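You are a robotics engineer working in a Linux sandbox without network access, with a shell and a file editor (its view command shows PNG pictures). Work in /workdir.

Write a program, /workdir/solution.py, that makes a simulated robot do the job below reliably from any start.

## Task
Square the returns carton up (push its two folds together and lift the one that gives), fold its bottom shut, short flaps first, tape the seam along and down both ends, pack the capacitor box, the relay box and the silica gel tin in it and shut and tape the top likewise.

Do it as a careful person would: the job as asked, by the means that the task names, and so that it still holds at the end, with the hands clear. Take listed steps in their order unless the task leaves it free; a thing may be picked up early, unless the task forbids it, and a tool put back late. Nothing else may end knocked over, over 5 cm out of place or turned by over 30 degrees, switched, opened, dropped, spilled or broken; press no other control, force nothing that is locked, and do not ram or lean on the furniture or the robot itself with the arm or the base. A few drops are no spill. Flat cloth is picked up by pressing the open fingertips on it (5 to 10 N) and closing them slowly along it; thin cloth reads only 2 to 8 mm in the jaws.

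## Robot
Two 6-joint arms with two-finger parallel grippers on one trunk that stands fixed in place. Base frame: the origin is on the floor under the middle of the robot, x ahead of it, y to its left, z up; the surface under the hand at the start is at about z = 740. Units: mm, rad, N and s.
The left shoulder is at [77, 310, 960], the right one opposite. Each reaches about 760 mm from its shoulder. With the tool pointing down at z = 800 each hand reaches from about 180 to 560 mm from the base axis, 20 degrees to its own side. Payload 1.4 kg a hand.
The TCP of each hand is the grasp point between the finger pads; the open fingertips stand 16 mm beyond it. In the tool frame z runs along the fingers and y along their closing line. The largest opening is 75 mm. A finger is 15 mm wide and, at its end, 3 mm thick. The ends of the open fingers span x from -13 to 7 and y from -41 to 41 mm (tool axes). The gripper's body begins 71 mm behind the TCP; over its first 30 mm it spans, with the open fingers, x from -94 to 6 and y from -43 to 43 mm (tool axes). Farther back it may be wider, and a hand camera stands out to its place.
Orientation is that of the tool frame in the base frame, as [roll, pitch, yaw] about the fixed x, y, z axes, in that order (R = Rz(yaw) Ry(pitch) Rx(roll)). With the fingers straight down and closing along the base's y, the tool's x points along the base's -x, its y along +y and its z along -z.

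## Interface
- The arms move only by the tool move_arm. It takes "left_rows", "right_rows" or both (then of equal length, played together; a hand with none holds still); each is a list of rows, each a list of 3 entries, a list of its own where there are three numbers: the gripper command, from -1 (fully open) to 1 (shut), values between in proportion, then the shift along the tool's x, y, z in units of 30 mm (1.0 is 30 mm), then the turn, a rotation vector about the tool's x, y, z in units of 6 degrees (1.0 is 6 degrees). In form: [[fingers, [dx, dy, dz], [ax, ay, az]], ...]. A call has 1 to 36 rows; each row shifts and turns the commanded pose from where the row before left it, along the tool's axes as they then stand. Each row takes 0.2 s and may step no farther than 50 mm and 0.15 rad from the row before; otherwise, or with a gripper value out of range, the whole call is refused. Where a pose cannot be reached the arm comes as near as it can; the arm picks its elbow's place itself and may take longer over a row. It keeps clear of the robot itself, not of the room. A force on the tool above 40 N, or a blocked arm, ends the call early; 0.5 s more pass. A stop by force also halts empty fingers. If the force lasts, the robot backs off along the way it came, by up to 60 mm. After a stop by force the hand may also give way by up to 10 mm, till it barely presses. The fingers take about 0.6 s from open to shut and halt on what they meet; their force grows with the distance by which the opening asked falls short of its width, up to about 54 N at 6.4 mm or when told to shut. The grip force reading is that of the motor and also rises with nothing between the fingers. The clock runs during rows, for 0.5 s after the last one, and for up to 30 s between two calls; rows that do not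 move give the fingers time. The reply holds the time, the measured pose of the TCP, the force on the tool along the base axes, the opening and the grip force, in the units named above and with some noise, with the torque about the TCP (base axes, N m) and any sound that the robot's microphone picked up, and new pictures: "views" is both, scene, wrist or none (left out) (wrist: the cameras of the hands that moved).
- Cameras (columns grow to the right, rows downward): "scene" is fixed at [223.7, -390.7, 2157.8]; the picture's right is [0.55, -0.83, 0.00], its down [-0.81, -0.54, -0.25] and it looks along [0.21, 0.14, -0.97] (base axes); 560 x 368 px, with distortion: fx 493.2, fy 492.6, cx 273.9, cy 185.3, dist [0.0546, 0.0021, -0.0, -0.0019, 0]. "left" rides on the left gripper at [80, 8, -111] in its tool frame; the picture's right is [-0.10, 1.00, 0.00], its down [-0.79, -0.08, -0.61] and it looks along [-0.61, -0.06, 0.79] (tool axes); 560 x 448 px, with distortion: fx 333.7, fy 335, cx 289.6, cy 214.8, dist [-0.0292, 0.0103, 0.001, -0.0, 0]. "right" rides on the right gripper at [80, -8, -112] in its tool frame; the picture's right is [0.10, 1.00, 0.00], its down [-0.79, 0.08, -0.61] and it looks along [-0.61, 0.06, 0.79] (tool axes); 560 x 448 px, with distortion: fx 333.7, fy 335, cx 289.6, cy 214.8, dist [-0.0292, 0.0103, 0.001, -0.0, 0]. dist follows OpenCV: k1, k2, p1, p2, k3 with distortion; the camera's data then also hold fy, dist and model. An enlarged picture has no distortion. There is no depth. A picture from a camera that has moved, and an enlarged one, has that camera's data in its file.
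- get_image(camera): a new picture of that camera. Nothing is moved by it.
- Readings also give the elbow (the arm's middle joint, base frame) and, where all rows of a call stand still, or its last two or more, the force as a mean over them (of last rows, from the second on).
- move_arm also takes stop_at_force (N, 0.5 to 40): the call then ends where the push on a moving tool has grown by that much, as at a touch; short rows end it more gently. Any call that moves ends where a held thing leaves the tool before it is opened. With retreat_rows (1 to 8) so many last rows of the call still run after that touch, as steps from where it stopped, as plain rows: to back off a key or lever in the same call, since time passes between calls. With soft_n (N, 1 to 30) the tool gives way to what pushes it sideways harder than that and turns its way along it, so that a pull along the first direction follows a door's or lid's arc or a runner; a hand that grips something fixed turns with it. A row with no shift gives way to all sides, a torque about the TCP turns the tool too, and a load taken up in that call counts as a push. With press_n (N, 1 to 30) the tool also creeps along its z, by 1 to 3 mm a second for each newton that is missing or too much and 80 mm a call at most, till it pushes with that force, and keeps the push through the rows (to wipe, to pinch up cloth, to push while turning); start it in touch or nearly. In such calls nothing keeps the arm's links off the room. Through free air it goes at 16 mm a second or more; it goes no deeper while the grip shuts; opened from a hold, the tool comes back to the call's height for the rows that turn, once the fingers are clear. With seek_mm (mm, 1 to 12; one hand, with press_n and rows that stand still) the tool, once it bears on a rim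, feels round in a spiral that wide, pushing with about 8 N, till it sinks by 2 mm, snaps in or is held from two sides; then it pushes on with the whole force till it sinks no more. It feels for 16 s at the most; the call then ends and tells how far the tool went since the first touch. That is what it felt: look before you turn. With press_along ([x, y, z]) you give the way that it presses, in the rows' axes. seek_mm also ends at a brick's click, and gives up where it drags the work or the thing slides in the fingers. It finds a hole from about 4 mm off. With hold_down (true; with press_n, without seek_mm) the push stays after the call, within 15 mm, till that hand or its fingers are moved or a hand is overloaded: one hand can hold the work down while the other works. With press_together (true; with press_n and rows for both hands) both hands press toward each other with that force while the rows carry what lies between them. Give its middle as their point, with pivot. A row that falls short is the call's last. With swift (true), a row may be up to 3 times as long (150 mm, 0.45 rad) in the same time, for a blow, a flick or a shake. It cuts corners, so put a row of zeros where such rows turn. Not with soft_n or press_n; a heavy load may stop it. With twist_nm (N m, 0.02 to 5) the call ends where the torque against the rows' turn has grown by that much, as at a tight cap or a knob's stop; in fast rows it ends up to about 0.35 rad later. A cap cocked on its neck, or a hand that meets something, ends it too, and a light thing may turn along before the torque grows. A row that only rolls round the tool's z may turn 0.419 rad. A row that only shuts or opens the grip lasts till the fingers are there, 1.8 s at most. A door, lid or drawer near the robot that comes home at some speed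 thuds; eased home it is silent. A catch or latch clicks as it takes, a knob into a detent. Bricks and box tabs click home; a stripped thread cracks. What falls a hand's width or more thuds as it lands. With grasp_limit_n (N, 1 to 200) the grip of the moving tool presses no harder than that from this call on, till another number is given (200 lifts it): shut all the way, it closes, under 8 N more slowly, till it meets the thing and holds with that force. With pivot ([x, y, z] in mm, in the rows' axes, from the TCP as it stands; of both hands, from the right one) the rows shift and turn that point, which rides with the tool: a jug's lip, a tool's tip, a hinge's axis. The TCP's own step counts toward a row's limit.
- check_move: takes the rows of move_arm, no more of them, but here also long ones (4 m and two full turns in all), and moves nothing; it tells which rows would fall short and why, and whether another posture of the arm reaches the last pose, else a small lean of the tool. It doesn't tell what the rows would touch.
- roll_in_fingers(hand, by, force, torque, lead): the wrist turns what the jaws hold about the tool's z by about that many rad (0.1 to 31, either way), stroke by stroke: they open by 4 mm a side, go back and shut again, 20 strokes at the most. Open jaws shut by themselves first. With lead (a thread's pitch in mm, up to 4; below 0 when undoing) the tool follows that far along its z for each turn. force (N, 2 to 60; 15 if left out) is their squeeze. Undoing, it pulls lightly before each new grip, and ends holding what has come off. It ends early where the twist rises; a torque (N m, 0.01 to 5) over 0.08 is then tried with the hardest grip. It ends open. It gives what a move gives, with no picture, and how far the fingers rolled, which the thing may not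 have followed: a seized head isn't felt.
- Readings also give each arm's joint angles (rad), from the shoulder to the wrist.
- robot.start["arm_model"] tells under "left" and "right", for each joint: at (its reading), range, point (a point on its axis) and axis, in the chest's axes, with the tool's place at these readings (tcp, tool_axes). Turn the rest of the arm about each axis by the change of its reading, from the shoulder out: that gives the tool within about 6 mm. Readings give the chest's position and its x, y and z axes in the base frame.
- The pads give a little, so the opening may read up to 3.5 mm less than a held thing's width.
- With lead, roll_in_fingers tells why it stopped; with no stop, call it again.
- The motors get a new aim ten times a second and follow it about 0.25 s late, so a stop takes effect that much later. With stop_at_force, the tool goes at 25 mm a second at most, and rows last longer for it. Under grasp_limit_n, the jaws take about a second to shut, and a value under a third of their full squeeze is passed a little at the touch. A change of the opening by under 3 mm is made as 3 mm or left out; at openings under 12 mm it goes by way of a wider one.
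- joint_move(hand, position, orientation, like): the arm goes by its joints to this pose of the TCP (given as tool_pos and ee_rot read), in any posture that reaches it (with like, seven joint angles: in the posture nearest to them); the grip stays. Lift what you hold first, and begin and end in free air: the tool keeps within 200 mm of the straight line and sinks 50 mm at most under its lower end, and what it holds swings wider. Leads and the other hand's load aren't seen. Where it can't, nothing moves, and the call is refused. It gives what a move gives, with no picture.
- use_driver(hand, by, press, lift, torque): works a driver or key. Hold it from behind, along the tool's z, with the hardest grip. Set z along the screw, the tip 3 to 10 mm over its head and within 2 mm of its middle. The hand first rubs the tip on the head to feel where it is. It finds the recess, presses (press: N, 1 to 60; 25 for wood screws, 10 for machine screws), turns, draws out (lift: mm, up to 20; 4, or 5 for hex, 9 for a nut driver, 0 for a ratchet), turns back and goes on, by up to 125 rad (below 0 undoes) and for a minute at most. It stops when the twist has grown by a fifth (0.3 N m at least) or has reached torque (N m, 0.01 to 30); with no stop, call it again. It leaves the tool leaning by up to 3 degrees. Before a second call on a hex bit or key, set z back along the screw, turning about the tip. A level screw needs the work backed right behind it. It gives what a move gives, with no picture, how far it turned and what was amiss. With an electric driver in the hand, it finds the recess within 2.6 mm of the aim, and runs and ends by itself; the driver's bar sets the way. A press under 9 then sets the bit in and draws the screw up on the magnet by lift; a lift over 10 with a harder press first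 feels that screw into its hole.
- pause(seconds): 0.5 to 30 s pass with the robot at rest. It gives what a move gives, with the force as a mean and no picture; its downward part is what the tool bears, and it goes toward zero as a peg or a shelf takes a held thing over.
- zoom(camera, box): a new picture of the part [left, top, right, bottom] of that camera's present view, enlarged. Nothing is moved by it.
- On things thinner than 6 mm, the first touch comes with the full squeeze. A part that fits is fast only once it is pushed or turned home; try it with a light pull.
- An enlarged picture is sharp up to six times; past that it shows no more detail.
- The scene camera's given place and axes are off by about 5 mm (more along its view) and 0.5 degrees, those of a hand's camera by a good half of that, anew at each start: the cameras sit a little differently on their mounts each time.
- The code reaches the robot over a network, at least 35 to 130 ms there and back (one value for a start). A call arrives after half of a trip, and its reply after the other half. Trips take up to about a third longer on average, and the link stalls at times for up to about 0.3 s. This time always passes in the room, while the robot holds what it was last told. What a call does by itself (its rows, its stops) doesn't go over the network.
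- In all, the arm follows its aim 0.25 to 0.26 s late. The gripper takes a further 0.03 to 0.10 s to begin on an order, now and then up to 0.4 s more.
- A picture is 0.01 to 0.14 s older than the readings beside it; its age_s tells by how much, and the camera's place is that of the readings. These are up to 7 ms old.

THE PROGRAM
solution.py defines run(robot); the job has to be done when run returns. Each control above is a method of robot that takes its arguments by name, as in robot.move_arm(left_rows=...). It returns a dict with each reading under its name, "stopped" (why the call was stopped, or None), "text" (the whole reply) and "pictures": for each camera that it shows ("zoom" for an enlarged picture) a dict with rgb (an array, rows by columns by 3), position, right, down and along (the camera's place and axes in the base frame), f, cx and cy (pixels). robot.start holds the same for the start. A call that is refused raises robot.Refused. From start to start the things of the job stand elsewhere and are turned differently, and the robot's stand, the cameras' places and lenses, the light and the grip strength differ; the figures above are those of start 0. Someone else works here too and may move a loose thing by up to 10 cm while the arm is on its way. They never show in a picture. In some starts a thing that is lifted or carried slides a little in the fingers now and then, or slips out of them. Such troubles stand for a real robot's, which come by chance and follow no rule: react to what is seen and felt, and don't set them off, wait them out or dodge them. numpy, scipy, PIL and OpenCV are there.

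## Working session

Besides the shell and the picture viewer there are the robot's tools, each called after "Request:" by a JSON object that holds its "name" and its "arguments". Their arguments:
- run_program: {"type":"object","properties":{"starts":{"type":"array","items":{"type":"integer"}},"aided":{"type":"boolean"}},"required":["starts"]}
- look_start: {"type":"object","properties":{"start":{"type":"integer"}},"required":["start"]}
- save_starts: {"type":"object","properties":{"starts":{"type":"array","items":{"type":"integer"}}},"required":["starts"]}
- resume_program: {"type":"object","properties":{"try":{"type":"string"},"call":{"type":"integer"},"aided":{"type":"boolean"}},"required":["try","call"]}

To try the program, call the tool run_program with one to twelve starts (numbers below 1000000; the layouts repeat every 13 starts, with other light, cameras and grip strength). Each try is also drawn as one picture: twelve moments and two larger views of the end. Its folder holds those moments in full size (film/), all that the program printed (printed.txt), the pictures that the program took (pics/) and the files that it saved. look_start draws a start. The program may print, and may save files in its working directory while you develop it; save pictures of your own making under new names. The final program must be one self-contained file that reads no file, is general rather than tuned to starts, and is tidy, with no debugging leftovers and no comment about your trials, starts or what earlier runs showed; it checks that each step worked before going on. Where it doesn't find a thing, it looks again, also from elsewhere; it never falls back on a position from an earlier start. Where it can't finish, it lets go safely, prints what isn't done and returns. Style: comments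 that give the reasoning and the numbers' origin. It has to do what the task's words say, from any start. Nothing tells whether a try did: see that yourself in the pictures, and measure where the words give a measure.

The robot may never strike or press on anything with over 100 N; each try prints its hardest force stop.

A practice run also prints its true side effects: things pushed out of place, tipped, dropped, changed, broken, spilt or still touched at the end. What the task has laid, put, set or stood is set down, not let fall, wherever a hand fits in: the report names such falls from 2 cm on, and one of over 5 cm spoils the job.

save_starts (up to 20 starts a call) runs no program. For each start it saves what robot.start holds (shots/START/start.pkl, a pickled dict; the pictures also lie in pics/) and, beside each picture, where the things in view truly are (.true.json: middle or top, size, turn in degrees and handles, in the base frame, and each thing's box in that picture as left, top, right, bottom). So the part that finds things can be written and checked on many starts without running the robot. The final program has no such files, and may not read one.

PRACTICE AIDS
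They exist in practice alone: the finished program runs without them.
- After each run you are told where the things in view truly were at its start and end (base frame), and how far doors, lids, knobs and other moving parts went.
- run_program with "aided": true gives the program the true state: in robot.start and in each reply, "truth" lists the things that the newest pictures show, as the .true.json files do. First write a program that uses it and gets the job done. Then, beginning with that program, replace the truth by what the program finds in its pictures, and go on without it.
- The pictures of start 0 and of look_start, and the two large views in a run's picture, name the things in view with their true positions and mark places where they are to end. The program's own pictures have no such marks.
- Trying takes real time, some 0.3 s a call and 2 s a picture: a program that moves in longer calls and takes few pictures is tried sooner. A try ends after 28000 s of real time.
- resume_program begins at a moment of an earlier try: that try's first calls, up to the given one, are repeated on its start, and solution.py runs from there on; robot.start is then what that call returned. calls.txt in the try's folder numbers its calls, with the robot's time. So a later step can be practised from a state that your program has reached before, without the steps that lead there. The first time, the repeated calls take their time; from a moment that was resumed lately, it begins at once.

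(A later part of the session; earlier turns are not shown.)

```bash
cd /workdir; ls; ls dev src; cat solution.py; cat src/a_geometry.py
```

```text
dev
pics
runs
shots
solution.py
src
start0
dev:
__pycache__
dbg.py
geo.py
gn.py
kin.py
lib.py
mock.py
mont.py
o.sh
sq.py
st.py
steps.py
stiff.py
up.py
var

src:
a_geometry.py
b_motion.py
import sys; sys.path.insert(0,'/workdir/dev')
from gn import *
def run(robot):
    quiet()
    a=resumed(robot,'041_start6');U=Up(a,mock=(451,-148,-85))
    roof(a,U);U=Up(a,mock=(451,-148,-85));W=U.boxes((90,90,90,90))
    g=fetch(a,W)
    a.travel({'right':gunpose(g,U,170,150,12)},W);one(a,'at wall');print(roller(a,g)-U.O,trueroller(a,U))
    look(a,U.P(100,0,200),450);wrist(a,'right');wrist(a,'left')
import itertools

import cv2
import numpy as np
from scipy.optimize import least_squares, minimize
from scipy.spatial.transform import Rotation

# ----------------------------------------------------------------------------- geometry
# Lengths are in mm, forces in N. Joint angles are in rad, all other angles in degrees.
X, Y, Z = np.eye(3)
DEG = np.pi / 180
HANDS = ("left", "right")
SIDE = {"left": 1, "right": -1}
TABLE_Z = 740.0


def vec(*a):
    return np.array(a, float)


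def unit(v):
    return v / np.linalg.norm(v)


def turn(axis, rad):
    """Rotation matrices about a unit axis, for one angle or an array of them."""
    k = np.array([[0, -axis[2], axis[1]], [axis[2], 0, -axis[0]], [-axis[1], axis[0], 0]])
    a = np.asarray(rad, float)[..., None, None]
    return np.eye(3) + np.sin(a) * k + (1 - np.cos(a)) * (k @ k)


def rotvec(R):
    return Rotation.from_matrix(R).as_rotvec()


def wrap(degrees, period=360):
    return (degrees + period / 2) % period - period / 2


def down(heading=0.0, lean=0.0, side=0.0, roll=0.0):
    """Tool orientation. From straight down, the fingertips lean ahead along the heading and
    then to its left (side); roll turns the hand about its fingers."""
    straight = np.diag([-1.0, 1.0, -1.0])
    return turn(Z, heading * DEG) @ turn(X, side * DEG) @ turn(Y, -lean * DEG) @ straight @ turn(Z, roll * DEG)


# ----------------------------------------------------------------------------- the arms
# Link lengths and joint ranges are those of robot.start["arm_model"], written as a base
# yaw, three pitch joints, a wrist yaw and a wrist roll.
UPPER, FORE, WRIST = 264.0, vec(245, 0, 60), 74.0
FLANGE_TO_TCP = vec(44, 0, 166.3)
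TOOL_AHEAD = np.array([[0, 0, 1], [0, 1, 0], [-1, 0, 0]], float)
LOW = vec(-2.58, -1.536, 0.035, -1.536, -1.536, -2.059)
HIGH = vec(2.58, 2.059, 3.054, 1.536, 1.536, 2.059)
# Joint stiffness in N m/rad, from the lag of the tool behind its command under known pushes.
STIFFNESS = vec(280, 350, 350, 30, 11.5, 9)
FINGERTIP = vec(-3, 0, 16)


def shoulder(hand):
    return vec(60, 300 * SIDE[hand], 960)


def forward(hand, q):
    """Joint angles (..., 6) -> TCP, tool axes, a point on each joint's axis, those axes."""
    R1 = turn(Z, q[..., 0])
    p2 = shoulder(hand) + R1 @ vec(20, 0, 0)
    R2 = R1 @ turn(Y, q[..., 1])
    p3 = p2 + R2 @ (UPPER * Z)
    R3 = R2 @ turn(Y, q[..., 2] - np.pi / 2)
    p4 = p3 + R3 @ FORE
    R4 = R3 @ turn(Y, q[..., 3])
    p5 = p4 + R4 @ (WRIST * X)
    R5 = R4 @ turn(Z, q[..., 4])
    R = R5 @ turn(X, q[..., 5]) @ TOOL_AHEAD
    points = [shoulder(hand), p2, p3, p4, p5, p5]
    return p5 + R @ FLANGE_TO_TCP, R, points, [Z, R1 @ Y, R1 @ Y, R1 @ Y, R4 @ Z, R5 @ X]


def inverse(hand, p, R):
    """Poses -> joint angles (elbow up) and the margin: rad left to the nearest joint stop,
    or the spare reach in units of 200 mm. Below 0 the pose is out of reach."""
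    w = p - R @ FLANGE_TO_TCP - shoulder(hand)
    base = np.arctan2(w[..., 1], w[..., 0])
    M = turn(Z, -base) @ R @ TOOL_AHEAD.T
    pitch = np.arctan2(-M[..., 2, 0], M[..., 0, 0])
    yaw = np.arcsin(np.clip(M[..., 1, 0], -1, 1))
    roll = np.arctan2(-M[..., 1, 2], M[..., 1, 1])
    x = np.hypot(w[..., 0], w[..., 1]) - WRIST * np.cos(pitch) - 20
    z = w[..., 2] + WRIST * np.sin(pitch)
    reach, fore = np.hypot(x, z), np.linalg.norm(FORE)
    bend = np.arccos(np.clip((reach ** 2 - UPPER ** 2 - fore ** 2) / (2 * UPPER * fore), -1, 1))
    lift = np.arctan2(x, z) - np.arctan2(fore * np.sin(bend), UPPER + fore * np.cos(bend))
    elbow = bend + np.arctan2(FORE[2], FORE[0])
    q = np.stack([base, lift, elbow, wrap(pitch - lift - elbow + np.pi / 2, 2 * np.pi), yaw, roll], -1)
    return q, np.minimum(np.minimum(q - LOW, HIGH - q).min(-1), (UPPER + fore - reach) / 200)


def place(hand, R, point, where, force=None):
    """The command that brings a point of the tool to a place. With a force, the command lies
    so far beyond that the soft joints push with it there."""
    p = where - R @ point
    if force is None:
        return p, R
    q = inverse(hand, p, R)[0]
    points, axes = forward(hand, q)[2:]
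    torque = np.array([np.cross(a, (where - o) / 1000) @ force for a, o in zip(axes, points)])
    return forward(hand, q + torque / STIFFNESS)[:2]


# ----------------------------------------------------------------------------- clearances
# The hand as balls (x, y, z, radius in the tool frame), from its given spans and from how
# its fingers and camera look in the pictures. The first four of a finger are its tip.
FINGER_BALLS = vec([-7, 1.5, 12, 4], [2, 1.5, 12, 4], [-14, 3, -6, 6], [0, 3, -6, 6], [-26, 5, -28, 8],
                   [-3, 7, -28, 9], [-50, 9, -50, 10], [-25, 10, -52, 13], [-5, 11, -52, 13], [-80, 10, -62, 12])
BODY_BALLS = vec(*[[x, y, -78, 14] for x in (-80, -44, -8) for y in (-32, 0, 32)],
                 *[[-44, 0, z, 31] for z in (-105, -135, -165)],
                 [-80, 0, -100, 18], [15, 0, -120, 9], [45, 0, -120, 9])
FINGERTIP_BALLS = [0, 1, 2, 3, 10, 11, 12, 13]
# (from joint, to joint, share of the way, radius) along wrist, forearm and upper arm
LINK_BALLS = ([(4, 3, t, 37) for t in (0.5, 1)] + [(3, 2, t, 38) for t in (0.2, 0.4, 0.6, 0.8)]
              + [(3, 2, 1, 48)] + [(2, 1, t, 44) for t in (0.3, 0.6, 0.9)])


def hand_balls(hand, grip):
    finger = FINGER_BALLS + vec(0, 18.75 * (1 - grip), 0, 0)
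    return np.vstack([finger, finger * vec(1, -1, 1, 1), BODY_BALLS, [84, 8 * SIDE[hand], -117, 22]])


def arm_balls(hand, q, tool_balls):
    """Centres (..., n, 3) and radii of the balls that stand for an arm with its hand."""
    p, R, joints, axes = forward(hand, q)
    tool = p[..., None, :] + tool_balls[:, :3] @ np.swapaxes(R, -1, -2)
    links = [joints[a] + (joints[b] - joints[a]) * t for a, b, t, _ in LINK_BALLS]
    motor = [joints[4] + axes[4] * out for out in (35, 62)]  # the wrist's yaw motor stands out by 90 mm
    radii = np.r_[tool_balls[:, 3], [r for *_, r in LINK_BALLS], 33, 33]
    return np.concatenate([tool, np.stack(links + motor, -2)], -2), radii


def box(centre, size, R=np.eye(3)):
    return np.array(centre, float), np.array(size, float) / 2, R


def box_gaps(balls, boxes):
    """For each ball, its distance from the nearest box (below 0: how deep it is inside)."""
    centres, radii = balls
    gaps = np.full(centres.shape[:-1], 1e3)
    for centre, half, R in boxes:
        d = np.abs((centres - centre) @ R) - half
        gaps = np.minimum(gaps, np.linalg.norm(np.maximum(d, 0), axis=-1) + np.minimum(d.max(-1), 0))
    return gaps - radii


def ball_gap(a, b):
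    d = np.linalg.norm(a[0][..., :, None, :] - b[0][..., None, :, :], axis=-1)
    return (d - a[1][:, None] - b[1]).min((-1, -2))


# The table, and the robot's crossbar as far out as check_move refuses the hand's camera.
FIXED = [box((500, 0, TABLE_Z - 100), (3000, 3000, 200)), box((48, 0, 755), (236, 860, 210))]
```

```bash
cd /workdir; cat src/b_motion.py; cat dev/dbg.py dev/st.py
```

```text
# ----------------------------------------------------------------------------- motion
class Trouble(Exception):
    """A step did not work out."""


class Arms:
    """Moves the two arms, and keeps track of the commanded poses that rows start from."""

    def __init__(self, robot):
        self.robot = robot
        self.reading = robot.start
        self.command = {h: self.pose(h) for h in HANDS}
        self.grip = {h: float(np.clip(1 - self.width(h) / 37.5, -1, 1)) for h in HANDS}
        self.load = {h: np.zeros((0, 4)) for h in HANDS}  # balls of what a hand carries
        self.random = np.random.default_rng(0)

    def pose(self, hand):
        R = Rotation.from_euler("xyz", self.reading[hand + "_ee_rot"]).as_matrix()
        return vec(*self.reading[hand + "_tool_pos"]), R

    def point(self, hand, point=FINGERTIP):
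        p, R = self.pose(hand)
        return p + R @ point

    def force(self, hand):
        return vec(*self.reading[hand + "_wrist_force"])

    def width(self, hand):
        return self.reading[hand + "_grip_width"]

    def joints(self, hand):
        return inverse(hand, *self.command[hand])[0]

    def balls(self, hand, q=None, grip=None):
        tool = np.vstack([hand_balls(hand, self.grip[hand] if grip is None else grip), self.load[hand]])
        return arm_balls(hand, self.joints(hand) if q is None else q, tool)

    def play(self, paths, settle=1, **options):
        """Runs paths (hand: one pose a row) together. Returns whether they ran to their end."""
        count = max(len(path) for path in paths.values()) + settle
        paths = {h: list(path) + [path[-1]] * (count - len(path)) for h, path in paths.items()}
        for first in range(0, count, 36):
            rows = {}
            for hand, path in paths.items():
                rows[hand + "_rows"] = []
                for p, R in path[first:first + 36]:
                    p0, R0 = self.command[hand]
                    rows[hand + "_rows"].append([self.grip[hand], (R0.T @ (p - p0) / 30).tolist(),
                                                 (rotvec(R0.T @ R) / (6 * DEG)).tolist()])
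                    self.command[hand] = p, R
            self.reading = self.robot.move_arm(**rows, **options)
            if self.reading["stopped"] or "out of reach" in self.reading["text"]:
                for hand in paths:
                    self.command[hand] = self.pose(hand)
                return False
        return True

    def straight(self, hand, poses, step, swing):
        path, (p0, R0) = [], self.command[hand]
        for p, R in poses:
            w = rotvec(R0.T @ R)
            n = max(1, int(np.ceil(max(np.linalg.norm(p - p0) / step, np.linalg.norm(w) / swing))))
            path += [(p0 + (p - p0) * i / n, R0 @ Rotation.from_rotvec(w * i / n).as_matrix())
                     for i in range(1, n + 1)]
            p0, R0 = p, R
        return path

    def move(self, *stations, step=20.0, swing=0.1, settle=1, **options):
        """Straight lines through stations ({hand: pose}); the hands reach each one together.
        step (mm) and swing (rad) are the most that a row of 0.2 s covers."""
        start, paths = dict(self.command), {h: [] for h in stations[0]}
        for station in stations:
            n = max(len(self.straight(h, [pose], step, swing)) for h, pose in station.items())
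            for hand, (p, R) in station.items():
                p0, R0 = self.command[hand]
                w = rotvec(R0.T @ R)
                paths[hand] += [(p0 + (p - p0) * i / n, R0 @ Rotation.from_rotvec(w * i / n).as_matrix())
                                for i in range(1, n + 1)]
                self.command[hand] = p, R
        self.command = start
        return self.play(paths, settle, **options)

    def shifted(self, hand, by):
        p, R = self.command[hand]
        return p + by, R

    def fingers(self, grips, rows=3, **options):
        self.grip.update(grips)
        self.play({h: [self.command[h]] for h in grips}, rows - 1, **options)

    def touch(self, hand, way, force=5.0):
        """Moves along the vector `way` until the push has grown by `force`. True at a touch."""
        return not self.move({hand: self.shifted(hand, way)}, step=4, stop_at_force=force)

    def room(self, hand, p, R, boxes, grip=None, other=None):
        """How comfortable poses are, in mm: the least of the clearance (the fingertips, which
        are to touch things, aside) and the reach margin, with 0.01 rad counted as 1 mm."""
        q, spare = inverse(hand, p, R)
        balls = self.balls(hand, q, grip)
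        room = np.minimum(np.delete(box_gaps(balls, boxes + FIXED), FINGERTIP_BALLS, -1).min(-1), 100 * spare)
        return room if other is None else np.minimum(room, ball_gap(balls, other) - 10)

    def best_turn(self, hand, turns, places, boxes, point=FINGERTIP, grip=None, other=None, enough=20.0):
        """Of the orientations `turns`, the one with most room at all the places of a tool
        point. Among those with enough room, the earlier in the list is preferred."""
        R = np.broadcast_to(np.array(turns)[:, None], (len(turns), len(places), 3, 3))
        room = self.room(hand, np.array(places) - R @ point, R, boxes, grip, other).min(1)
        best = np.argmax(np.minimum(room, enough))
        return turns[best], room[best]

    def route(self, hand, goal, boxes, margin):
        """Joint angles of a way to `goal` that keeps clear of the boxes and the other arm:
        direct if it can be, else by a two-tree random search, then shortened."""
        start, other = self.joints(hand), self.balls(HANDS[hand == "left"])

        def clearance(q):
            balls = self.balls(hand, q)
            return np.minimum(box_gaps(balls, boxes + FIXED).min(-1), ball_gap(balls, other) - 10)

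        ends = [(forward(hand, q)[0], clearance(q) - 2) for q in (start, goal)]

        def free(a, b):
            q = np.linspace(a, b, 2 + int(np.abs(b - a).max() / 0.035))
            p = forward(hand, q)[0]
            # Near its ends the way may be as tight as those ends are.
            need = np.min([c + 0.2 * np.linalg.norm(p - e, axis=1) for e, c in ends], 0)
            return bool((clearance(q) >= np.minimum(need, margin)).all())

        trees = [[(start, None)], [(goal, None)]]
        way = [start, goal] if free(start, goal) else None
        for trial in range(1500):
            if way:
                break
            tree, far = trees[trial % 2], trees[1 - trial % 2]
            middle = start + (goal - start) * self.random.random()
            aim = np.clip(middle + self.random.normal(size=6) * vec(0.3, 0.4, 0.5, 0.6, 0.5, 0.5) * (1 + trial / 500),
                          LOW + 0.1, HIGH - vec(0.1, 0.1, 0.5, 0.1, 0.2, 0.1))
            aim[2], aim[4] = max(aim[2], 0.45), max(aim[4], -1.33)
            near = min(tree, key=lambda node: np.abs(node[0] - aim).sum())
            aim = near[0] + (aim - near[0]) * min(1.0, self.random.uniform(0.1, 0.7) / np.abs(aim - near[0]).max())
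            if not free(near[0], aim):
                continue
            tree.append((aim, near))
            meet = min(far, key=lambda node: np.abs(node[0] - aim).sum())
            if free(aim, meet[0]):
                halves = []
                for node in (tree[-1], meet):
                    halves.append([])
                    while node:
                        halves[-1].append(node[0])
                        node = node[1]
                way = (halves[0][::-1] + halves[1])[::-1 if trial % 2 else 1]
        if not way:
            raise Trouble("no clear way for the %s arm" % hand)
        for _ in range(30 if len(way) > 2 else 0):
            i, j = sorted(self.random.choice(len(way) - 1, 2, replace=False))
            a = way[i] + (way[i + 1] - way[i]) * self.random.random()
            b = way[j] + (way[j + 1] - way[j]) * self.random.random()
            if free(a, b):
                way = way[:i + 1] + [a, b] + way[j + 1:]
        return way

    def travel(self, goals, boxes, grips=None, margin=22.0, step=42.0):
        """Takes hands through free air to their goal poses, one after the other, or together
        where their ways allow it. The grips change before the hands set off."""
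        start, ways = dict(self.command), {}
        wait = 2 * any(self.grip[hand] != grip for hand, grip in (grips or {}).items())
        self.grip.update(grips or {})
        for hand, (p, R) in goals.items():
            q, spare = inverse(hand, p, R)
            if spare < 0:
                raise Trouble("a pose is out of the %s arm's reach" % hand)
            way = self.route(hand, q, boxes, margin)
            fine = np.vstack([np.linspace(a, b, 2 + int(np.abs(b - a).max() / 0.004)) for a, b in zip(way, way[1:])])
            ps, Rs = forward(hand, fine)[:2]
            length = np.maximum(np.linalg.norm(np.diff(ps, axis=0), axis=1) / step,
                                np.linalg.norm(rotvec(np.swapaxes(Rs[:-1], 1, 2) @ Rs[1:]), axis=1) / 0.125)
            length = np.r_[0, np.cumsum(length)]
            marks = np.linspace(0, length[-1], 2 + int(length[-1]))[1:]
            ways[hand] = np.vstack([fine[[0] * wait], fine[np.searchsorted(length, marks[:-1])], q])
            self.command[hand] = p, R
        self.command = start
        count = max(len(q) for q in ways.values())
        both = [self.balls(h, q[np.minimum(np.arange(count), len(q) - 1)]) for h, q in ways.items()]
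        together = len(both) == 2 and ball_gap(*both).min() > 40
        for group in [list(ways)] if together else [[h] for h in ways]:
            if not self.play({h: list(zip(*forward(h, ways[h])[:2])) for h in group}):
                raise Trouble("an arm was stopped on its way")
# development harness: loads the parts of the program and adds logging
import sys,glob,pickle,os
for _f in sorted(glob.glob('/workdir/src/*.py')):
    exec(compile(open(_f).read(),_f,'exec'),globals())
np.set_printoptions(precision=1,suppress=True,linewidth=170)
from lib import project,ray as _ray,onz
_play=Arms.play
WORLD=[]
def _logged(s,paths,settle=1,**k):
    for h,v in paths.items():
        q,m=inverse(h,np.array([a for a,b in v]),np.array([b for a,b in v]))
        if m.min()<.02:print('WARN reach',h,round(m.min(),2),q[m.argmin()]/DEG)
        d=box_gaps(s.balls(h,q),FIXED+WORLD);d[:,[0,1,2,3,10,11,12,13]]=99
        if d.min()<0 and 'stop_at_force' not in k:print('WARN hits',h,round(d.min()),'ball',np.unravel_index(d.argmin(),d.shape)[1],'row',np.unravel_index(d.argmin(),d.shape)[0],'of',len(v))
    n=max(len(v) for v in paths.values())
    B=[s.balls(h,np.array([inverse(h,*paths[h][min(i,len(paths[h])-1)])[0] if h in paths else s.joints(h) for i in range(n)])) for h in HANDS]
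    if ball_gap(*B).min()<3:print('WARN arms',round(ball_gap(*B).min()))
    ok=_play(s,paths,settle,**k)
    ex=[l for l in s.reading['text'].split('\n') if l and not l.startswith(('clock','left_','right_','chest')) and 'allow a turn' not in l and 'as was asked' not in l]
    if ex:print('   |',*[e[:170] for e in ex])
    pickle.dump((dict(s.command),dict(s.grip),{k:v for k,v in s.reading.items() if k not in('pictures','truth')}),open('log.pkl','ab'))
    return ok
Arms.play=_logged
def quiet(): sys.stdout=open('out.txt','w',buffering=1)
def resumed(robot,run):
    a=Arms(robot);f=open(glob.glob(f'/workdir/runs/{run:03d}_*' if isinstance(run,int) else f'/workdir/runs/{run}')[0]+'/log.pkl','rb')
    try:
        while True:
            x=pickle.load(f);c,r=x[0],x[-1];g=x[1] if len(x)==3 else {h:1 for h in HANDS}
            if r['clock']<=robot.start['clock']+.3:a.command,a.grip=c,g
    except EOFError:pass
    return a
def one(a,tag,hs=HANDS):
    o=f"{tag} t={a.reading['clock']:.0f}"
    for h in hs:
        o+=f" | {h[0]} {np.round(a.point(h)).astype(int)} e={np.round(a.pose(h)[0]-a.command[h][0]).astype(int)} F={np.round(a.force(h)).astype(int)}"
        if .5<a.width(h)<74:o+=f" w={a.width(h)}"
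    print(o)
def truth(a):
    t=a.robot.check_move(right_rows=[[a.grip['right'],[0,0,0],[0,0,0]]]).get('truth') or []
    return {x['name'].replace('returns carton','').strip() or 'carton':x for x in t}
def state(a,tag='',gun=False):
    t=truth(a);o=[]
    for n,x in sorted(t.items()):
        if 'now' in x:
            if abs(x['now'])>=2 and n!='back wall' and not(n=='right wall' and 'left wall' in t):o.append(''.join(w[0] for w in n.replace('back','k').split()).upper()+f"={x['now']:.0f}")
        elif n=='carton' or gun and 'gun' in n:o.append(f"{n[-3:]}={np.array(x['centre']).astype(int)} y{x['yaw']:.0f} t{x['tilt']}")
        elif 'tape' in n and 'gun' not in n:o.append(str(x))
    print('   S',tag,*o);return t
_n=[0]
def save(a,p,name):
    _n[0]+=1;f=f'v{_n[0]:02d}_{name}';cv2.imwrite(f+'.png',p['rgb'][:,:,::-1]);pickle.dump((p,{k:v for k,v in a.reading.items() if k!='pictures'}),open(f+'.pkl','wb'))
def look(a,pt,size=400,name='s'):
    if not hasattr(a,'sc'):a.sc=a.robot.start['pictures'].get('scene') or a.robot.get_image(camera='scene')['pictures']['scene']
    c=a.sc;u=project(c,pt);w=size*c['f']/((pt-c['position'])@c['along'])/2;hh,ww=c['rgb'].shape[:2];w2=min(w*ww/hh,ww/2);w=min(w,hh/2)
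    x=np.clip(u[0],w2,ww-w2);y=np.clip(u[1],w,hh-w)
    save(a,a.robot.zoom(camera='scene',box=[int(x-w2),int(y-w),int(x+w2),int(y+w)])['pictures']['zoom'],name)
def wrist(a,h,name='w'): save(a,a.robot.get_image(camera=h)['pictures'][h],name)
def sleeve(O,M,th=90,bot=(0,0,0,0),top=(0,0,0,0)):
    import geo
    return [b[:3] for b in geo.carton(O,M,th,bot,top)]
def variant():
    # the n-th try since dev/var was emptied
    if os.getcwd()=='/tmp/mock':return int(os.environ.get('V',0))
    for k in range(99):
        try:os.mkdir(f'/workdir/dev/var/{k}');print('variant',k,os.getcwd());return k
        except FileExistsError:pass
MOCK=os.getcwd()=='/tmp/mock'
from dbg import *
def frame(a,tag=''):
    t=state(a,tag)['carton'];return vec(*t['centre'][:2],740),t['yaw']+90
def axes(C,yaw):
    u=turn(Z,(yaw-90)*DEG)@X;v=np.cross(Z,u)
    return u,v,lambda a,b,c:C+a*u+b*v+c*Z
def tip(h,R,P,F=None):return place(h,R,FINGERTIP,P,F)
def lw(a):return truth(a)['left wall']['now']
def square(a,top=60):
    C,yaw=frame(a);u,v,P=axes(C,yaw)
    RL=down(yaw,5,-33);RR=down(yaw,10,-12);PT=vec(-3,5,6)
    flat=[box(P(85,0,7),(410,272,14),np.c_[u,v,Z])]
    a.travel({'left':tip('left',RL,P(-134,0,30)),'right':tip('right',RR,P(305,0,30))},flat,{'left':1,'right':1})
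    z={}
    for h in HANDS:a.touch(h,-45*Z);z[h]=a.point(h)[2]-740
    L=lambda f:tip('left',RL,P(-123,0,z['left']+1),f*u-(4+.3*f)*Z)
    def Rr(z,f,sd=-12):
        d=unit(vec(410,z));return place('right',down(yaw,10,sd),PT,P(290,0,z),-f*(d[0]*u+d[1]*Z))
    z0=z['right']+10
    a.move({'left':L(0),'right':Rr(z0,0)},{'left':L(4),'right':Rr(z0,7)},step=4)
    for f in (13,17,21,26,31):
        a.move({'left':L(f*.8),'right':Rr(z0+12,f)},step=6,settle=2);one(a,f)
        if lw(a)>4:break
    else: raise SystemExit
    C,yaw=frame(a);u,v,P=axes(C,yaw)
    def arc(t,f):
        c=vec(117+167*np.cos(t*DEG),3+167*np.sin(t*DEG));d=unit(c-vec(-120,0));c=c+d*3
        return place('right',down(yaw,np.interp(t,(10,90),(10,32)),-15),PT,P(c[0],0,c[1]),-f*(d[0]*u+d[1]*Z))
    a.move({'left':L(10),'right':arc(14,12)},{'left':L(0),'right':arc(13,0)},step=12);one(a,'eased');state(a)
    t0=a.point('left');ul=(t0-C)@u
    a.move(*[{'left':tip('left',RL,P(ul+du,0,z['left']+dz))} for du,dz in((-3,1),(-3,14),(9,14))],step=8)
    L2=lambda f,N:tip('left',RL,P(ul+9,0,z['left']+8),f*u-N*Z)
    a.move({'left':L2(0,6)},step=4);one(a,'reseat');state(a)
    S=((14,8),(20,7),(30,6),(45,5),(60,4),(75,3),(90,2),(96,1))
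    for lo,hi in((13,47),(49,97)):
        a.move(*[{'left':L2(f*.5 if t<80 else 0,np.interp(t,(30,80),(6,0))),'right':arc(t,f)} for t in range(lo,hi,3) for f in [np.interp(t,*zip(*S))]],step=12);one(a,'arc');state(a)
    a.move({'left':tip('left',RL,P(-150,0,z['left']+10))},{'left':tip('left',RL,P(-165,0,40))},step=12)
    if 10!=lw(a)<75:state(a);raise SystemExit
    C,yaw=frame(a);u,v,P=axes(C,yaw);M=np.c_[u,v,Z];W=sleeve(C,M)
    R,m=a.best_turn('left',[down(yaw+hd,ln) for ln in(20,30,40,50) for hd in(-60,-75,-45,-90,-30)],[P(-85,10,170),P(-85,10,200)],W,other=a.balls('right'));print('! roof',m)
    a.travel({'left':tip('left',R,P(-85,10,195))},W)
    a.touch('left',-40*Z,3);one(a,'roof');a.move({'left':a.shifted('left',-2*Z)});one(a,'roof');state(a)
    a.move({'right':a.shifted('right',25*u+15*Z)});state(a,'right off')
def flapR(yaw,inc,hd,sgn):
    u,v,P=axes(vec(0,0,0),yaw);d=v*np.cos(inc*DEG)-Z*np.sin(inc*DEG)
    z=d*np.cos(hd*DEG)-u*np.sin(hd*DEG);y=sgn*np.cross(u,d);return np.c_[np.cross(y,z),y,z]
def standup(a,hd=0,sgn=-1,inc0=25,inc1=70):
    C,yaw=frame(a);u,v,P=axes(C,yaw);M=np.c_[u,v,Z];h='right'
    W=sleeve(C,M);n=170;uu=0;R=flapR(yaw,inc0,hd,sgn)
    a.travel({h:(P(uu,-168,n+12),R)},W,{h:-.2})
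    a.move({h:(P(uu,-122,n+5),R)},step=10);one(a,'in',[h]);state(a)
    a.fingers({h:1},4,grasp_limit_n=25);one(a,'pinch',[h]);state(a);wrist(a,h)
    if not 1<a.width(h)<8 and a.width(h)<74:raise SystemExit
    a.move({'left':a.shifted('left',30*Z-30*u)});state(a,'left off')
    a.travel({'left':(vec(330,330,930),down(0,20))},W)
    for ph in (20,35,50,65,80,90):
        z=260*np.sin(ph*DEG)+n*np.cos(ph*DEG)
        a.move({h:(P(uu,-122+ph*1.7,z),flapR(yaw,np.interp(ph,(10,70),(inc0,inc1)),hd,sgn))},step=15);one(a,ph,[h]);state(a)
        if ph in(50,90):look(a,P(0,0,100),550)
    a.fingers({h:0},4);state(a,'open')
    a.move({h:a.shifted(h,-40*a.command[h][1][:,2])});state(a,'off')
    look(a,P(0,0,150),500)
```

```bash
cd /workdir; cat dev/sq.py dev/up.py dev/gn.py
```

```text
from dbg import *
from st import frame,axes,tip,lw,flapR
def pop(a,sideR=-12,fs=(13,17,21,26,31)):
    C,yaw=frame(a);u,v,P=axes(C,yaw)
    RL=down(yaw,5,-33);RR=down(yaw,10,sideR);PT=vec(-3,5,6)
    flat=[box(P(85,0,7),(410,272,14),np.c_[u,v,Z])]
    a.travel({'left':tip('left',RL,P(-134,0,30)),'right':tip('right',RR,P(305,0,30))},flat,{'left':1,'right':1})
    z={}
    for h in HANDS:a.touch(h,-45*Z);z[h]=a.point(h)[2]-740
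    print('z',z)
    L=lambda f:tip('left',RL,P(-123,0,z['left']+1),f*u-(4+.3*f)*Z)
    def Rr(z,f):
        d=unit(vec(410,z));return place('right',RR,PT,P(290,0,z),-f*(d[0]*u+d[1]*Z))
    z0=z['right']+10
    a.move({'left':L(0),'right':Rr(z0,0)},{'left':L(4),'right':Rr(z0,7)},{'left':L(10),'right':Rr(z0,13)},step=5)
    for f,dz in zip(fs,(6,12,16,20,24)):
        a.move({'left':L(f*.8),'right':Rr(z0+dz,f)},step=4,settle=2);one(a,f);t=truth(a);print('  ',t['left wall']['now'],t['carton']['tilt'],t['carton']['centre'])
        if t['left wall']['now']>5.5:break
    else: raise SystemExit
    C,yaw=frame(a);u,v,P=axes(C,yaw)
    def arc(t,f):
        c=vec(117+167*np.cos(t*DEG),3+167*np.sin(t*DEG));d=unit(c-vec(-120,0));c=c+d*3
        return place('right',down(yaw,np.interp(t,(10,90),(10,32)),np.interp(t,(10,60),(sideR,-15))),PT,P(c[0],0,c[1]),-f*(d[0]*u+d[1]*Z))
    S=((8,f),(12,15),(20,9),(30,7),(45,5),(60,4),(75,3),(90,3),(120,3))
    for ts in(np.arange(9,21,1.5),range(22,60,3),range(61,92,3),range(94,104,3),range(106,116,3)):
        a.move(*[{'left':L(f*.7),'right':arc(t,f)} for t in ts for f in [np.interp(t,*zip(*S))]],step=12);one(a,f'arc{ts[-1]}');state(a)
        if 10!=lw(a)<8:raise SystemExit
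    look(a,P(0,0,100),500)
    a.move({'right':a.shifted('right',40*Z)},step=5);state(a,'off');a.robot.pause(seconds=1);state(a,'off')
def standup(a,hd=20,sgn=-1,inc0=15,inc1=68,vend=45):
    C,yaw=frame(a);u,v,P=axes(C,yaw);M=np.c_[u,v,Z];h='right';th=lw(a)
    if th==10:th=55
    W=sleeve(C,M,th);n=170*np.sin(th*DEG)+5;uu=170*np.cos(th*DEG);R=flapR(yaw,inc0,hd,sgn)
    a.travel({'left':(vec(330,330,930),down(0,20)),h:(P(uu,-166,n+12),R)},W,{h:-.3})
    a.move({h:(P(uu,-120,n+3),R)},step=10);one(a,'in',[h]);state(a)
    a.fingers({h:1},4,grasp_limit_n=25);one(a,'pinch',[h]);state(a)
    if not 1<a.width(h)<8 and not MOCK:raise SystemExit
    for ph in (12,24,36,48,58,68,78,87):
        z=256*np.sin(ph*DEG)+np.interp(ph,(0,30),(n,170))*np.cos(ph*DEG)
        vv=vend-170+170*np.sin(ph*DEG)-256*np.cos(ph*DEG) if ph>58 else np.interp(ph,(0,58),(-120,vend-161))
        a.move({h:(P(np.interp(ph,(0,50),(uu,uu*.6)),vv,z),flapR(yaw,np.interp(ph,(10,75),(inc0,inc1)),hd,sgn))},step=15);one(a,ph,[h]);state(a)
        
    a.fingers({h:0},4);state(a,'open')
    a.move({h:a.shifted(h,-40*a.command[h][1][:,2])});state(a,'off')
    look(a,P(0,0,150),500)
from dbg import *
from st import tip
class Up:
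    """upright carton from the truth; end = which end is up"""
    def __init__(s,a,end='bottom',mock=(464,-45,-84)):
        t=truth(a);s.t=t
        if MOCK:s.O=vec(*mock[:2],740);s.yaw=mock[2]+90;s.th=90
        else:
            c=t['carton'];s.yaw=c['yaw']+90
            s.th=t['left wall']['now'] if 'left wall' in t else t['right wall']['now'] if 'right wall' in t else 180-t['back wall']['now']
        s.u=turn(Z,s.yaw*DEG)@-Y;s.v=np.cross(Z,s.u)
        if not MOCK:s.O=vec(*c["centre"][:2],740)+87*(np.cos(s.th*DEG)*s.u+np.sin(s.th*DEG)*s.v)
    def P(s,a,b,c):return s.O+a*s.u+b*s.v+c*Z
    def boxes(s,flaps=(0,0,0,0),th=90):
        e=np.cos(th*DEG)*s.u+np.sin(th*DEG)*s.v
        return sleeve(s.O-83*e-2*s.v+136*Z,np.c_[s.u,-Z,s.v],th,flaps)
def cands(yaw,hds,leans=(10,20,30,40,50),sides=(0,),rolls=(0,)):
    return [down(yaw+hd,ln,sd,ro) for ro in rolls for ln in leans for sd in sides for hd in hds]
def nice(R,yaw=0):
    z=R[:,2];return f'z={np.round(z,2)} x={np.round(R[:,0],2)}'
def short(U,h,al,r=62,off=4):
    s=-SIDE[h];return U.P(s*(118-r*np.sin(al*DEG)+off*np.cos(al*DEG)),0,183+r*np.cos(al*DEG)+off*np.sin(al*DEG))
class Abort(SystemExit):pass
def shorts(a,U,d=17,hold=0,top=125,lean=28):
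    W=U.boxes((0,0,0,0),U.th);R={h:down(U.yaw-90*SIDE[h],lean) for h in HANDS};T=vec(-10,0,14)
    def at(h,al,off=3):
        n=-SIDE[h]*U.u*np.cos(al*DEG)+Z*np.sin(al*DEG)
        return place(h,turn(n,-SIDE[h]*8*np.clip(1-al/90,0,1)*DEG)@R[h],T,short(U,h,al,66,off)-SIDE[h]*d*U.v)
    a.travel({h:at(h,0,40) for h in HANDS},W,{h:-1 for h in HANDS})
    def go(als,step=6):
        ok=a.move(*[{h:at(h,al) for h in HANDS} for al in als],step=step);one(a,als[-1]);t=state(a)
        f=[t[n]['now'] for n in('left bottom flap','right bottom flap') if n in t]
        if not MOCK and(not ok or f and min(f)<als[-1]-35):look(a,U.P(0,0,180),400);raise Abort
    go([0]);go([8,15]);go([22,30]);go([40,50,60]);go([70,80,90]);look(a,U.P(0,0,180),400)
    go(range(95,top+1,10))
    return go
class At(Up):
    def __init__(s,x,y,yaw):s.O=vec(x,y,740);s.yaw=yaw;s.u=turn(Z,s.yaw*DEG)@-Y;s.v=np.cross(Z,s.u)
def longp(U,s,al,uu=0,r=64,off=3):
    """s=-1 near flap, +1 far flap"""
    return U.P(uu,s*(85-r*np.sin(al*DEG)+off*np.cos(al*DEG)),187+r*np.cos(al*DEG)+off*np.sin(al*DEG))
def longs(a,U,end='bottom'):
    G=-.5;half=18.75*(1-G)
    R={'right':down(U.yaw+80,52),'left':down(U.yaw-62,50)};S={'right':1,'left':-1};uu={'right':12,'left':-20}
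    T={'right':FINGERTIP+vec(0,-half,0),'left':FINGERTIP}
    def at(h,al,off=2,f=0):
        n=S[h]*U.v*np.cos(al*DEG)+Z*np.sin(al*DEG)
        return place(h,R[h],T[h],longp(U,S[h],al,uu[h],64,off),-f*n)
    a.travel({h:at(h,0,22) for h in HANDS},U.boxes((0,70,0,70)),{'left':1,'right':G})
    for l,r,f in((0,0,0),(8,8,3),(16,16,5),(28,28,6),(45,40,6),(70,45,6),(90,50,7),(90,70,7),(90,90,8)):
        ok=a.move({'left':at('left',l,2,f),'right':at('right',r,2,f)},step=6);one(a,(l,r));t=state(a)
        if not MOCK and(not ok or t[f'front {end} flap']['now']<l-30):look(a,U.P(0,0,180),400);raise Abort
    look(a,U.P(0,0,180),400)
    a.move({'left':a.shifted('left',30*Z-30*U.u)});one(a,'left off');state(a)
def pinchpose(U,s,al,lam=74,uu=103,r=64,back=0,dz=0,h='left',hz=187):
    f=-s*U.v*np.sin(al*DEG)+Z*np.cos(al*DEG);inb=SIDE[h]*U.u
    z=-f*np.cos(lam*DEG)+inb*np.sin(lam*DEG);x=-f*np.sin(lam*DEG)-inb*np.cos(lam*DEG)
    return U.P(0,s*87,hz+dz)-inb*uu+f*r-back*z,np.c_[x,np.cross(z,x),z]
def takeflap(a,U,s,flaps):
    a.travel({'left':pinchpose(U,s,0,back=60)},U.boxes(flaps),{'left':-.3})
    a.move({'left':pinchpose(U,s,0)},step=12);a.fingers({'left':1},4,grasp_limit_n=30);one(a,'pinched',['left']);state(a)
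    if not MOCK and not 1<a.width('left')<8:look(a,U.P(0,0,180),400);raise Abort
def bend(a,U,s,als,dz=-4):
    a.move(*[{'left':pinchpose(U,s,al,dz=dz)} for al in als],step=12);one(a,f'bend{als[-1]}');return state(a)
def letgo(a,U,s,al):
    a.fingers({'left':.45},3);a.move({'left':pinchpose(U,s,al,back=60)},step=15);state(a,'let go')
def ski(U,dz,vv=-38,out=0,hz=183):
    R=down(U.yaw+92,39,0,180);return U.P(out,vv,hz+dz)-R@vec(-53,0,-25),R
from up import *
ROLLER=vec(138,-48,0)
GB=vec([-135,-17,0,22],[-100,-17,0,20],[29,0,0,62],[100,-15,0,30],[138,-44,0,27])
def gunR(t,psi):
    gx=-(np.cos(psi*DEG)*Z+np.sin(psi*DEG)*t);gy=-(np.cos(psi*DEG)*t-np.sin(psi*DEG)*Z);return np.c_[gx,gy,np.cross(gx,gy)]
def grasp(gx,lam,flip):
    z=vec(np.sin(lam*DEG),0,-np.cos(lam*DEG));y=-Y if flip else Y;return vec(gx,-17,0),np.c_[np.cross(y,z),y,z]
def gunbox(G,yaw):
    M=turn(Z,yaw*DEG);return [box(G+M@vec(60,0,0),(190,125,58),M),box(G+M@vec(-90,-17,0),(130,24,40),M)]
def carry(a,g):a.load['right']=np.c_[(GB[:,:3]-g[0])@g[1],GB[:,3]]
def roofpose(U,z,uu=-95,f=0,lean=62):
    return tip('left',down(U.yaw-90,lean),U.P(uu,0,z),-f*Z) if f else tip('left',down(U.yaw-90,lean),U.P(uu,0,z))
def roof(a,U,hz=187):
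    a.travel({'left':roofpose(U,hz+85)},U.boxes((47,88,47,88)),{'left':-1})
    a.move({'left':roofpose(U,hz+45)},{'left':roofpose(U,hz+20,f=6)},{'left':roofpose(U,hz+6,f=16)},step=6,settle=2);one(a,'roof',['left']);state(a)
def fetch(a,W,G=vec(496,-468,769),yaw=-12,y2=55):
    h='right';g=grasp(-55,0,0)
    def at(G,yaw,dz=0):M=turn(Z,yaw*DEG);return G+M@g[0]+dz*Z,M@g[1]
    a.travel({h:at(G,yaw,70)},W+gunbox(G,yaw),{h:-.6})
    a.move({h:at(G,yaw,-2)},step=15);a.fingers({h:1},4,grasp_limit_n=200);one(a,'grip',[h])
    a.move({h:at(G,yaw,20)},*[{h:at(G,y,20)} for y in np.linspace(yaw,y2,6)],{h:at(G,y2,0)},step=10)
    a.fingers({h:-.6});a.move({h:at(G,y2,70)})
    t=truth(a).get('red tape gun');print(t)
    G=vec(*t['centre']) if t and not MOCK else G+vec(1,8,0)
    g=grasp(-60,0,1)
    a.travel({h:at(G,y2,70)},W+gunbox(G,y2))
    a.move({h:at(G,y2,-4)},step=15);a.fingers({h:1},4);one(a,'grip',[h])
    a.move({h:at(G,y2,50)},step=8);carry(a,g);state(a,gun=True)
    return g
def gunpose(g,U,uu,z,psi,F=0*X,vv=0):
    R=gunR(-U.u,psi)@g[1];pt=(ROLLER-g[0])@g[1]
    return place('right',R,pt,U.P(uu,vv,z),F)
def roller(a,g):return a.point('right',(ROLLER-g[0])@g[1])
def trueroller(a,U):
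    t=truth(a).get('red tape gun');return t and {k:t[k] for k in t if k not in('name','size','box')}
```

Request:
{"name": "resume_program", "arguments": {"try": "041_start6", "call": 133, "aided": true}}

```text
start 6: the program ran to its end; ended at 336 s after 23 calls; force stops 0; side effects: w carton back bottom is still touched; w carton front bottom is still touched; w gun is still touched; picture: runs/042_start6/film.png
truly, at the start (base frame, mm): returns carton middle [491.0, -7.0, 742.0], turned -85.0 degrees; capacitor box middle [599.0, 328.0, 769.0], turned -21.0 degrees; returns carton inside top [446.0, -11.0, 828.0], turned -85.0 degrees; relay box middle [494.0, 263.0, 766.0], turned -79.0 degrees; silica gel tin middle [611.0, 190.0, 769.0], turned -178.0 degrees; returns carton front bottom flap middle [397.0, -15.0, 742.0], turned to 0.0 degrees (shut 90.0, open 0.0); returns carton left bottom flap middle [398.0, 21.0, 749.0], turned to 0.0 degrees (shut 90.0, open 0.0); returns carton back bottom flap middle [412.0, -184.0, 752.0], turned to 0.0 degrees (shut 90.0, open 0.0); returns carton left wall middle [488.0, 28.0, 749.0], turned to 2.0 degrees (shut 90.0, open 0.0); returns carton back wall middle [505.0, -176.0, 752.0], turned to 178.0 degrees (shut 90.0, open 0.0); returns carton left top flap middle [578.0, 36.0, 749.0], turned to 0.0 degrees (shut 90.0, open 0.0); returns carton front top flap middle [584.0, 1.0, 742.0], turned to 0.0 degrees (shut 90.0, open 0.0); returns board middle [492.0, 263.0, 744.0], turned -79.0 degrees; returns carton back top flap middle [599.0, -168.0, 752.0], turned to 0.0 degrees (shut 90.0, open 0.0)
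truly, at the end (base frame, mm): returns carton middle [365.0, -154.0, 876.0], turned -85.0 degrees; capacitor box middle [599.0, 328.0, 769.0], turned -21.0 degrees; returns carton inside top [452.0, -147.0, 921.0], turned -85.0 degrees; relay box middle [494.0, 263.0, 766.0], turned -79.0 degrees; silica gel tin middle [611.0, 190.0, 769.0], turned -178.0 degrees; returns carton left bottom flap middle [445.0, -70.0, 923.0], turned to 90.0 degrees (shut 90.0, open 0.0); returns carton left wall middle [442.0, -27.0, 876.0], turned to 88.7 degrees (shut 90.0, open 0.0); red tape gun middle [461.0, -332.0, 1005.0], turned -121.0 degrees; returns carton back bottom flap middle [496.0, -147.0, 933.0], turned to 81.6 degrees (shut 90.0, open 0.0); returns carton front bottom flap middle [408.0, -151.0, 927.0], turned to 90.3 degrees (shut 90.0, open 0.0); returns carton back wall middle [539.0, -143.0, 876.0], turned to 91.3 degrees (shut 90.0, open 0.0); returns carton right bottom flap middle [460.0, -227.0, 923.0], turned to 90.0 degrees (shut 90.0, open 0.0); returns carton left top flap middle [442.0, -28.0, 787.0], turned to 0.4 degrees (shut 90.0, open 0.0); returns carton right wall middle [463.0, -270.0, 876.0], turned to 88.7 degrees (shut 90.0, open 0.0); returns carton front top flap middle [366.0, -154.0, 783.0], turned to 1.1 degrees (shut 90.0, open 0.0); returns board middle [492.0, 263.0, 744.0], turned -79.0 degrees
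truly, parts that move: returns carton front bottom flap turns from 90 (shut) to 0 (open) degrees: 0 at the start, -2.7 to 90.3 on the way, 90.3 at the end; returns carton left bottom flap turns from 90 (shut) to 0 (open) degrees: 0 at the start, 0 to 131.2 on the way, 90 at the end; returns carton back bottom flap turns from 90 (shut) to 0 (open) degrees: 0 at the start, -1.5 to 82.8 on the way, 81.6 at the end; returns carton left wall turns from 90 (shut) to 0 (open) degrees: 2 at the start, 2 to 91.5 on the way, 88.7 at the end; returns carton back wall turns from 90 (shut) to 0 (open) degrees: 178 at the start, 88.6 to 178 on the way, 91.3 at the end; returns carton left top flap turns from 90 (shut) to 0 (open) degrees: 0 at the start, 0 to 0.4 on the way, 0.4 at the end; returns carton front top flap turns from 90 (shut) to 0 (open) degrees: 0 at the start, 0 to 1.1 on the way, 1.1 at the end; returns carton back top flap turns from 90 (shut) to 0 (open) degrees: 0 at the start, 0 to 2.2 on the way, 1.3 at the end
```

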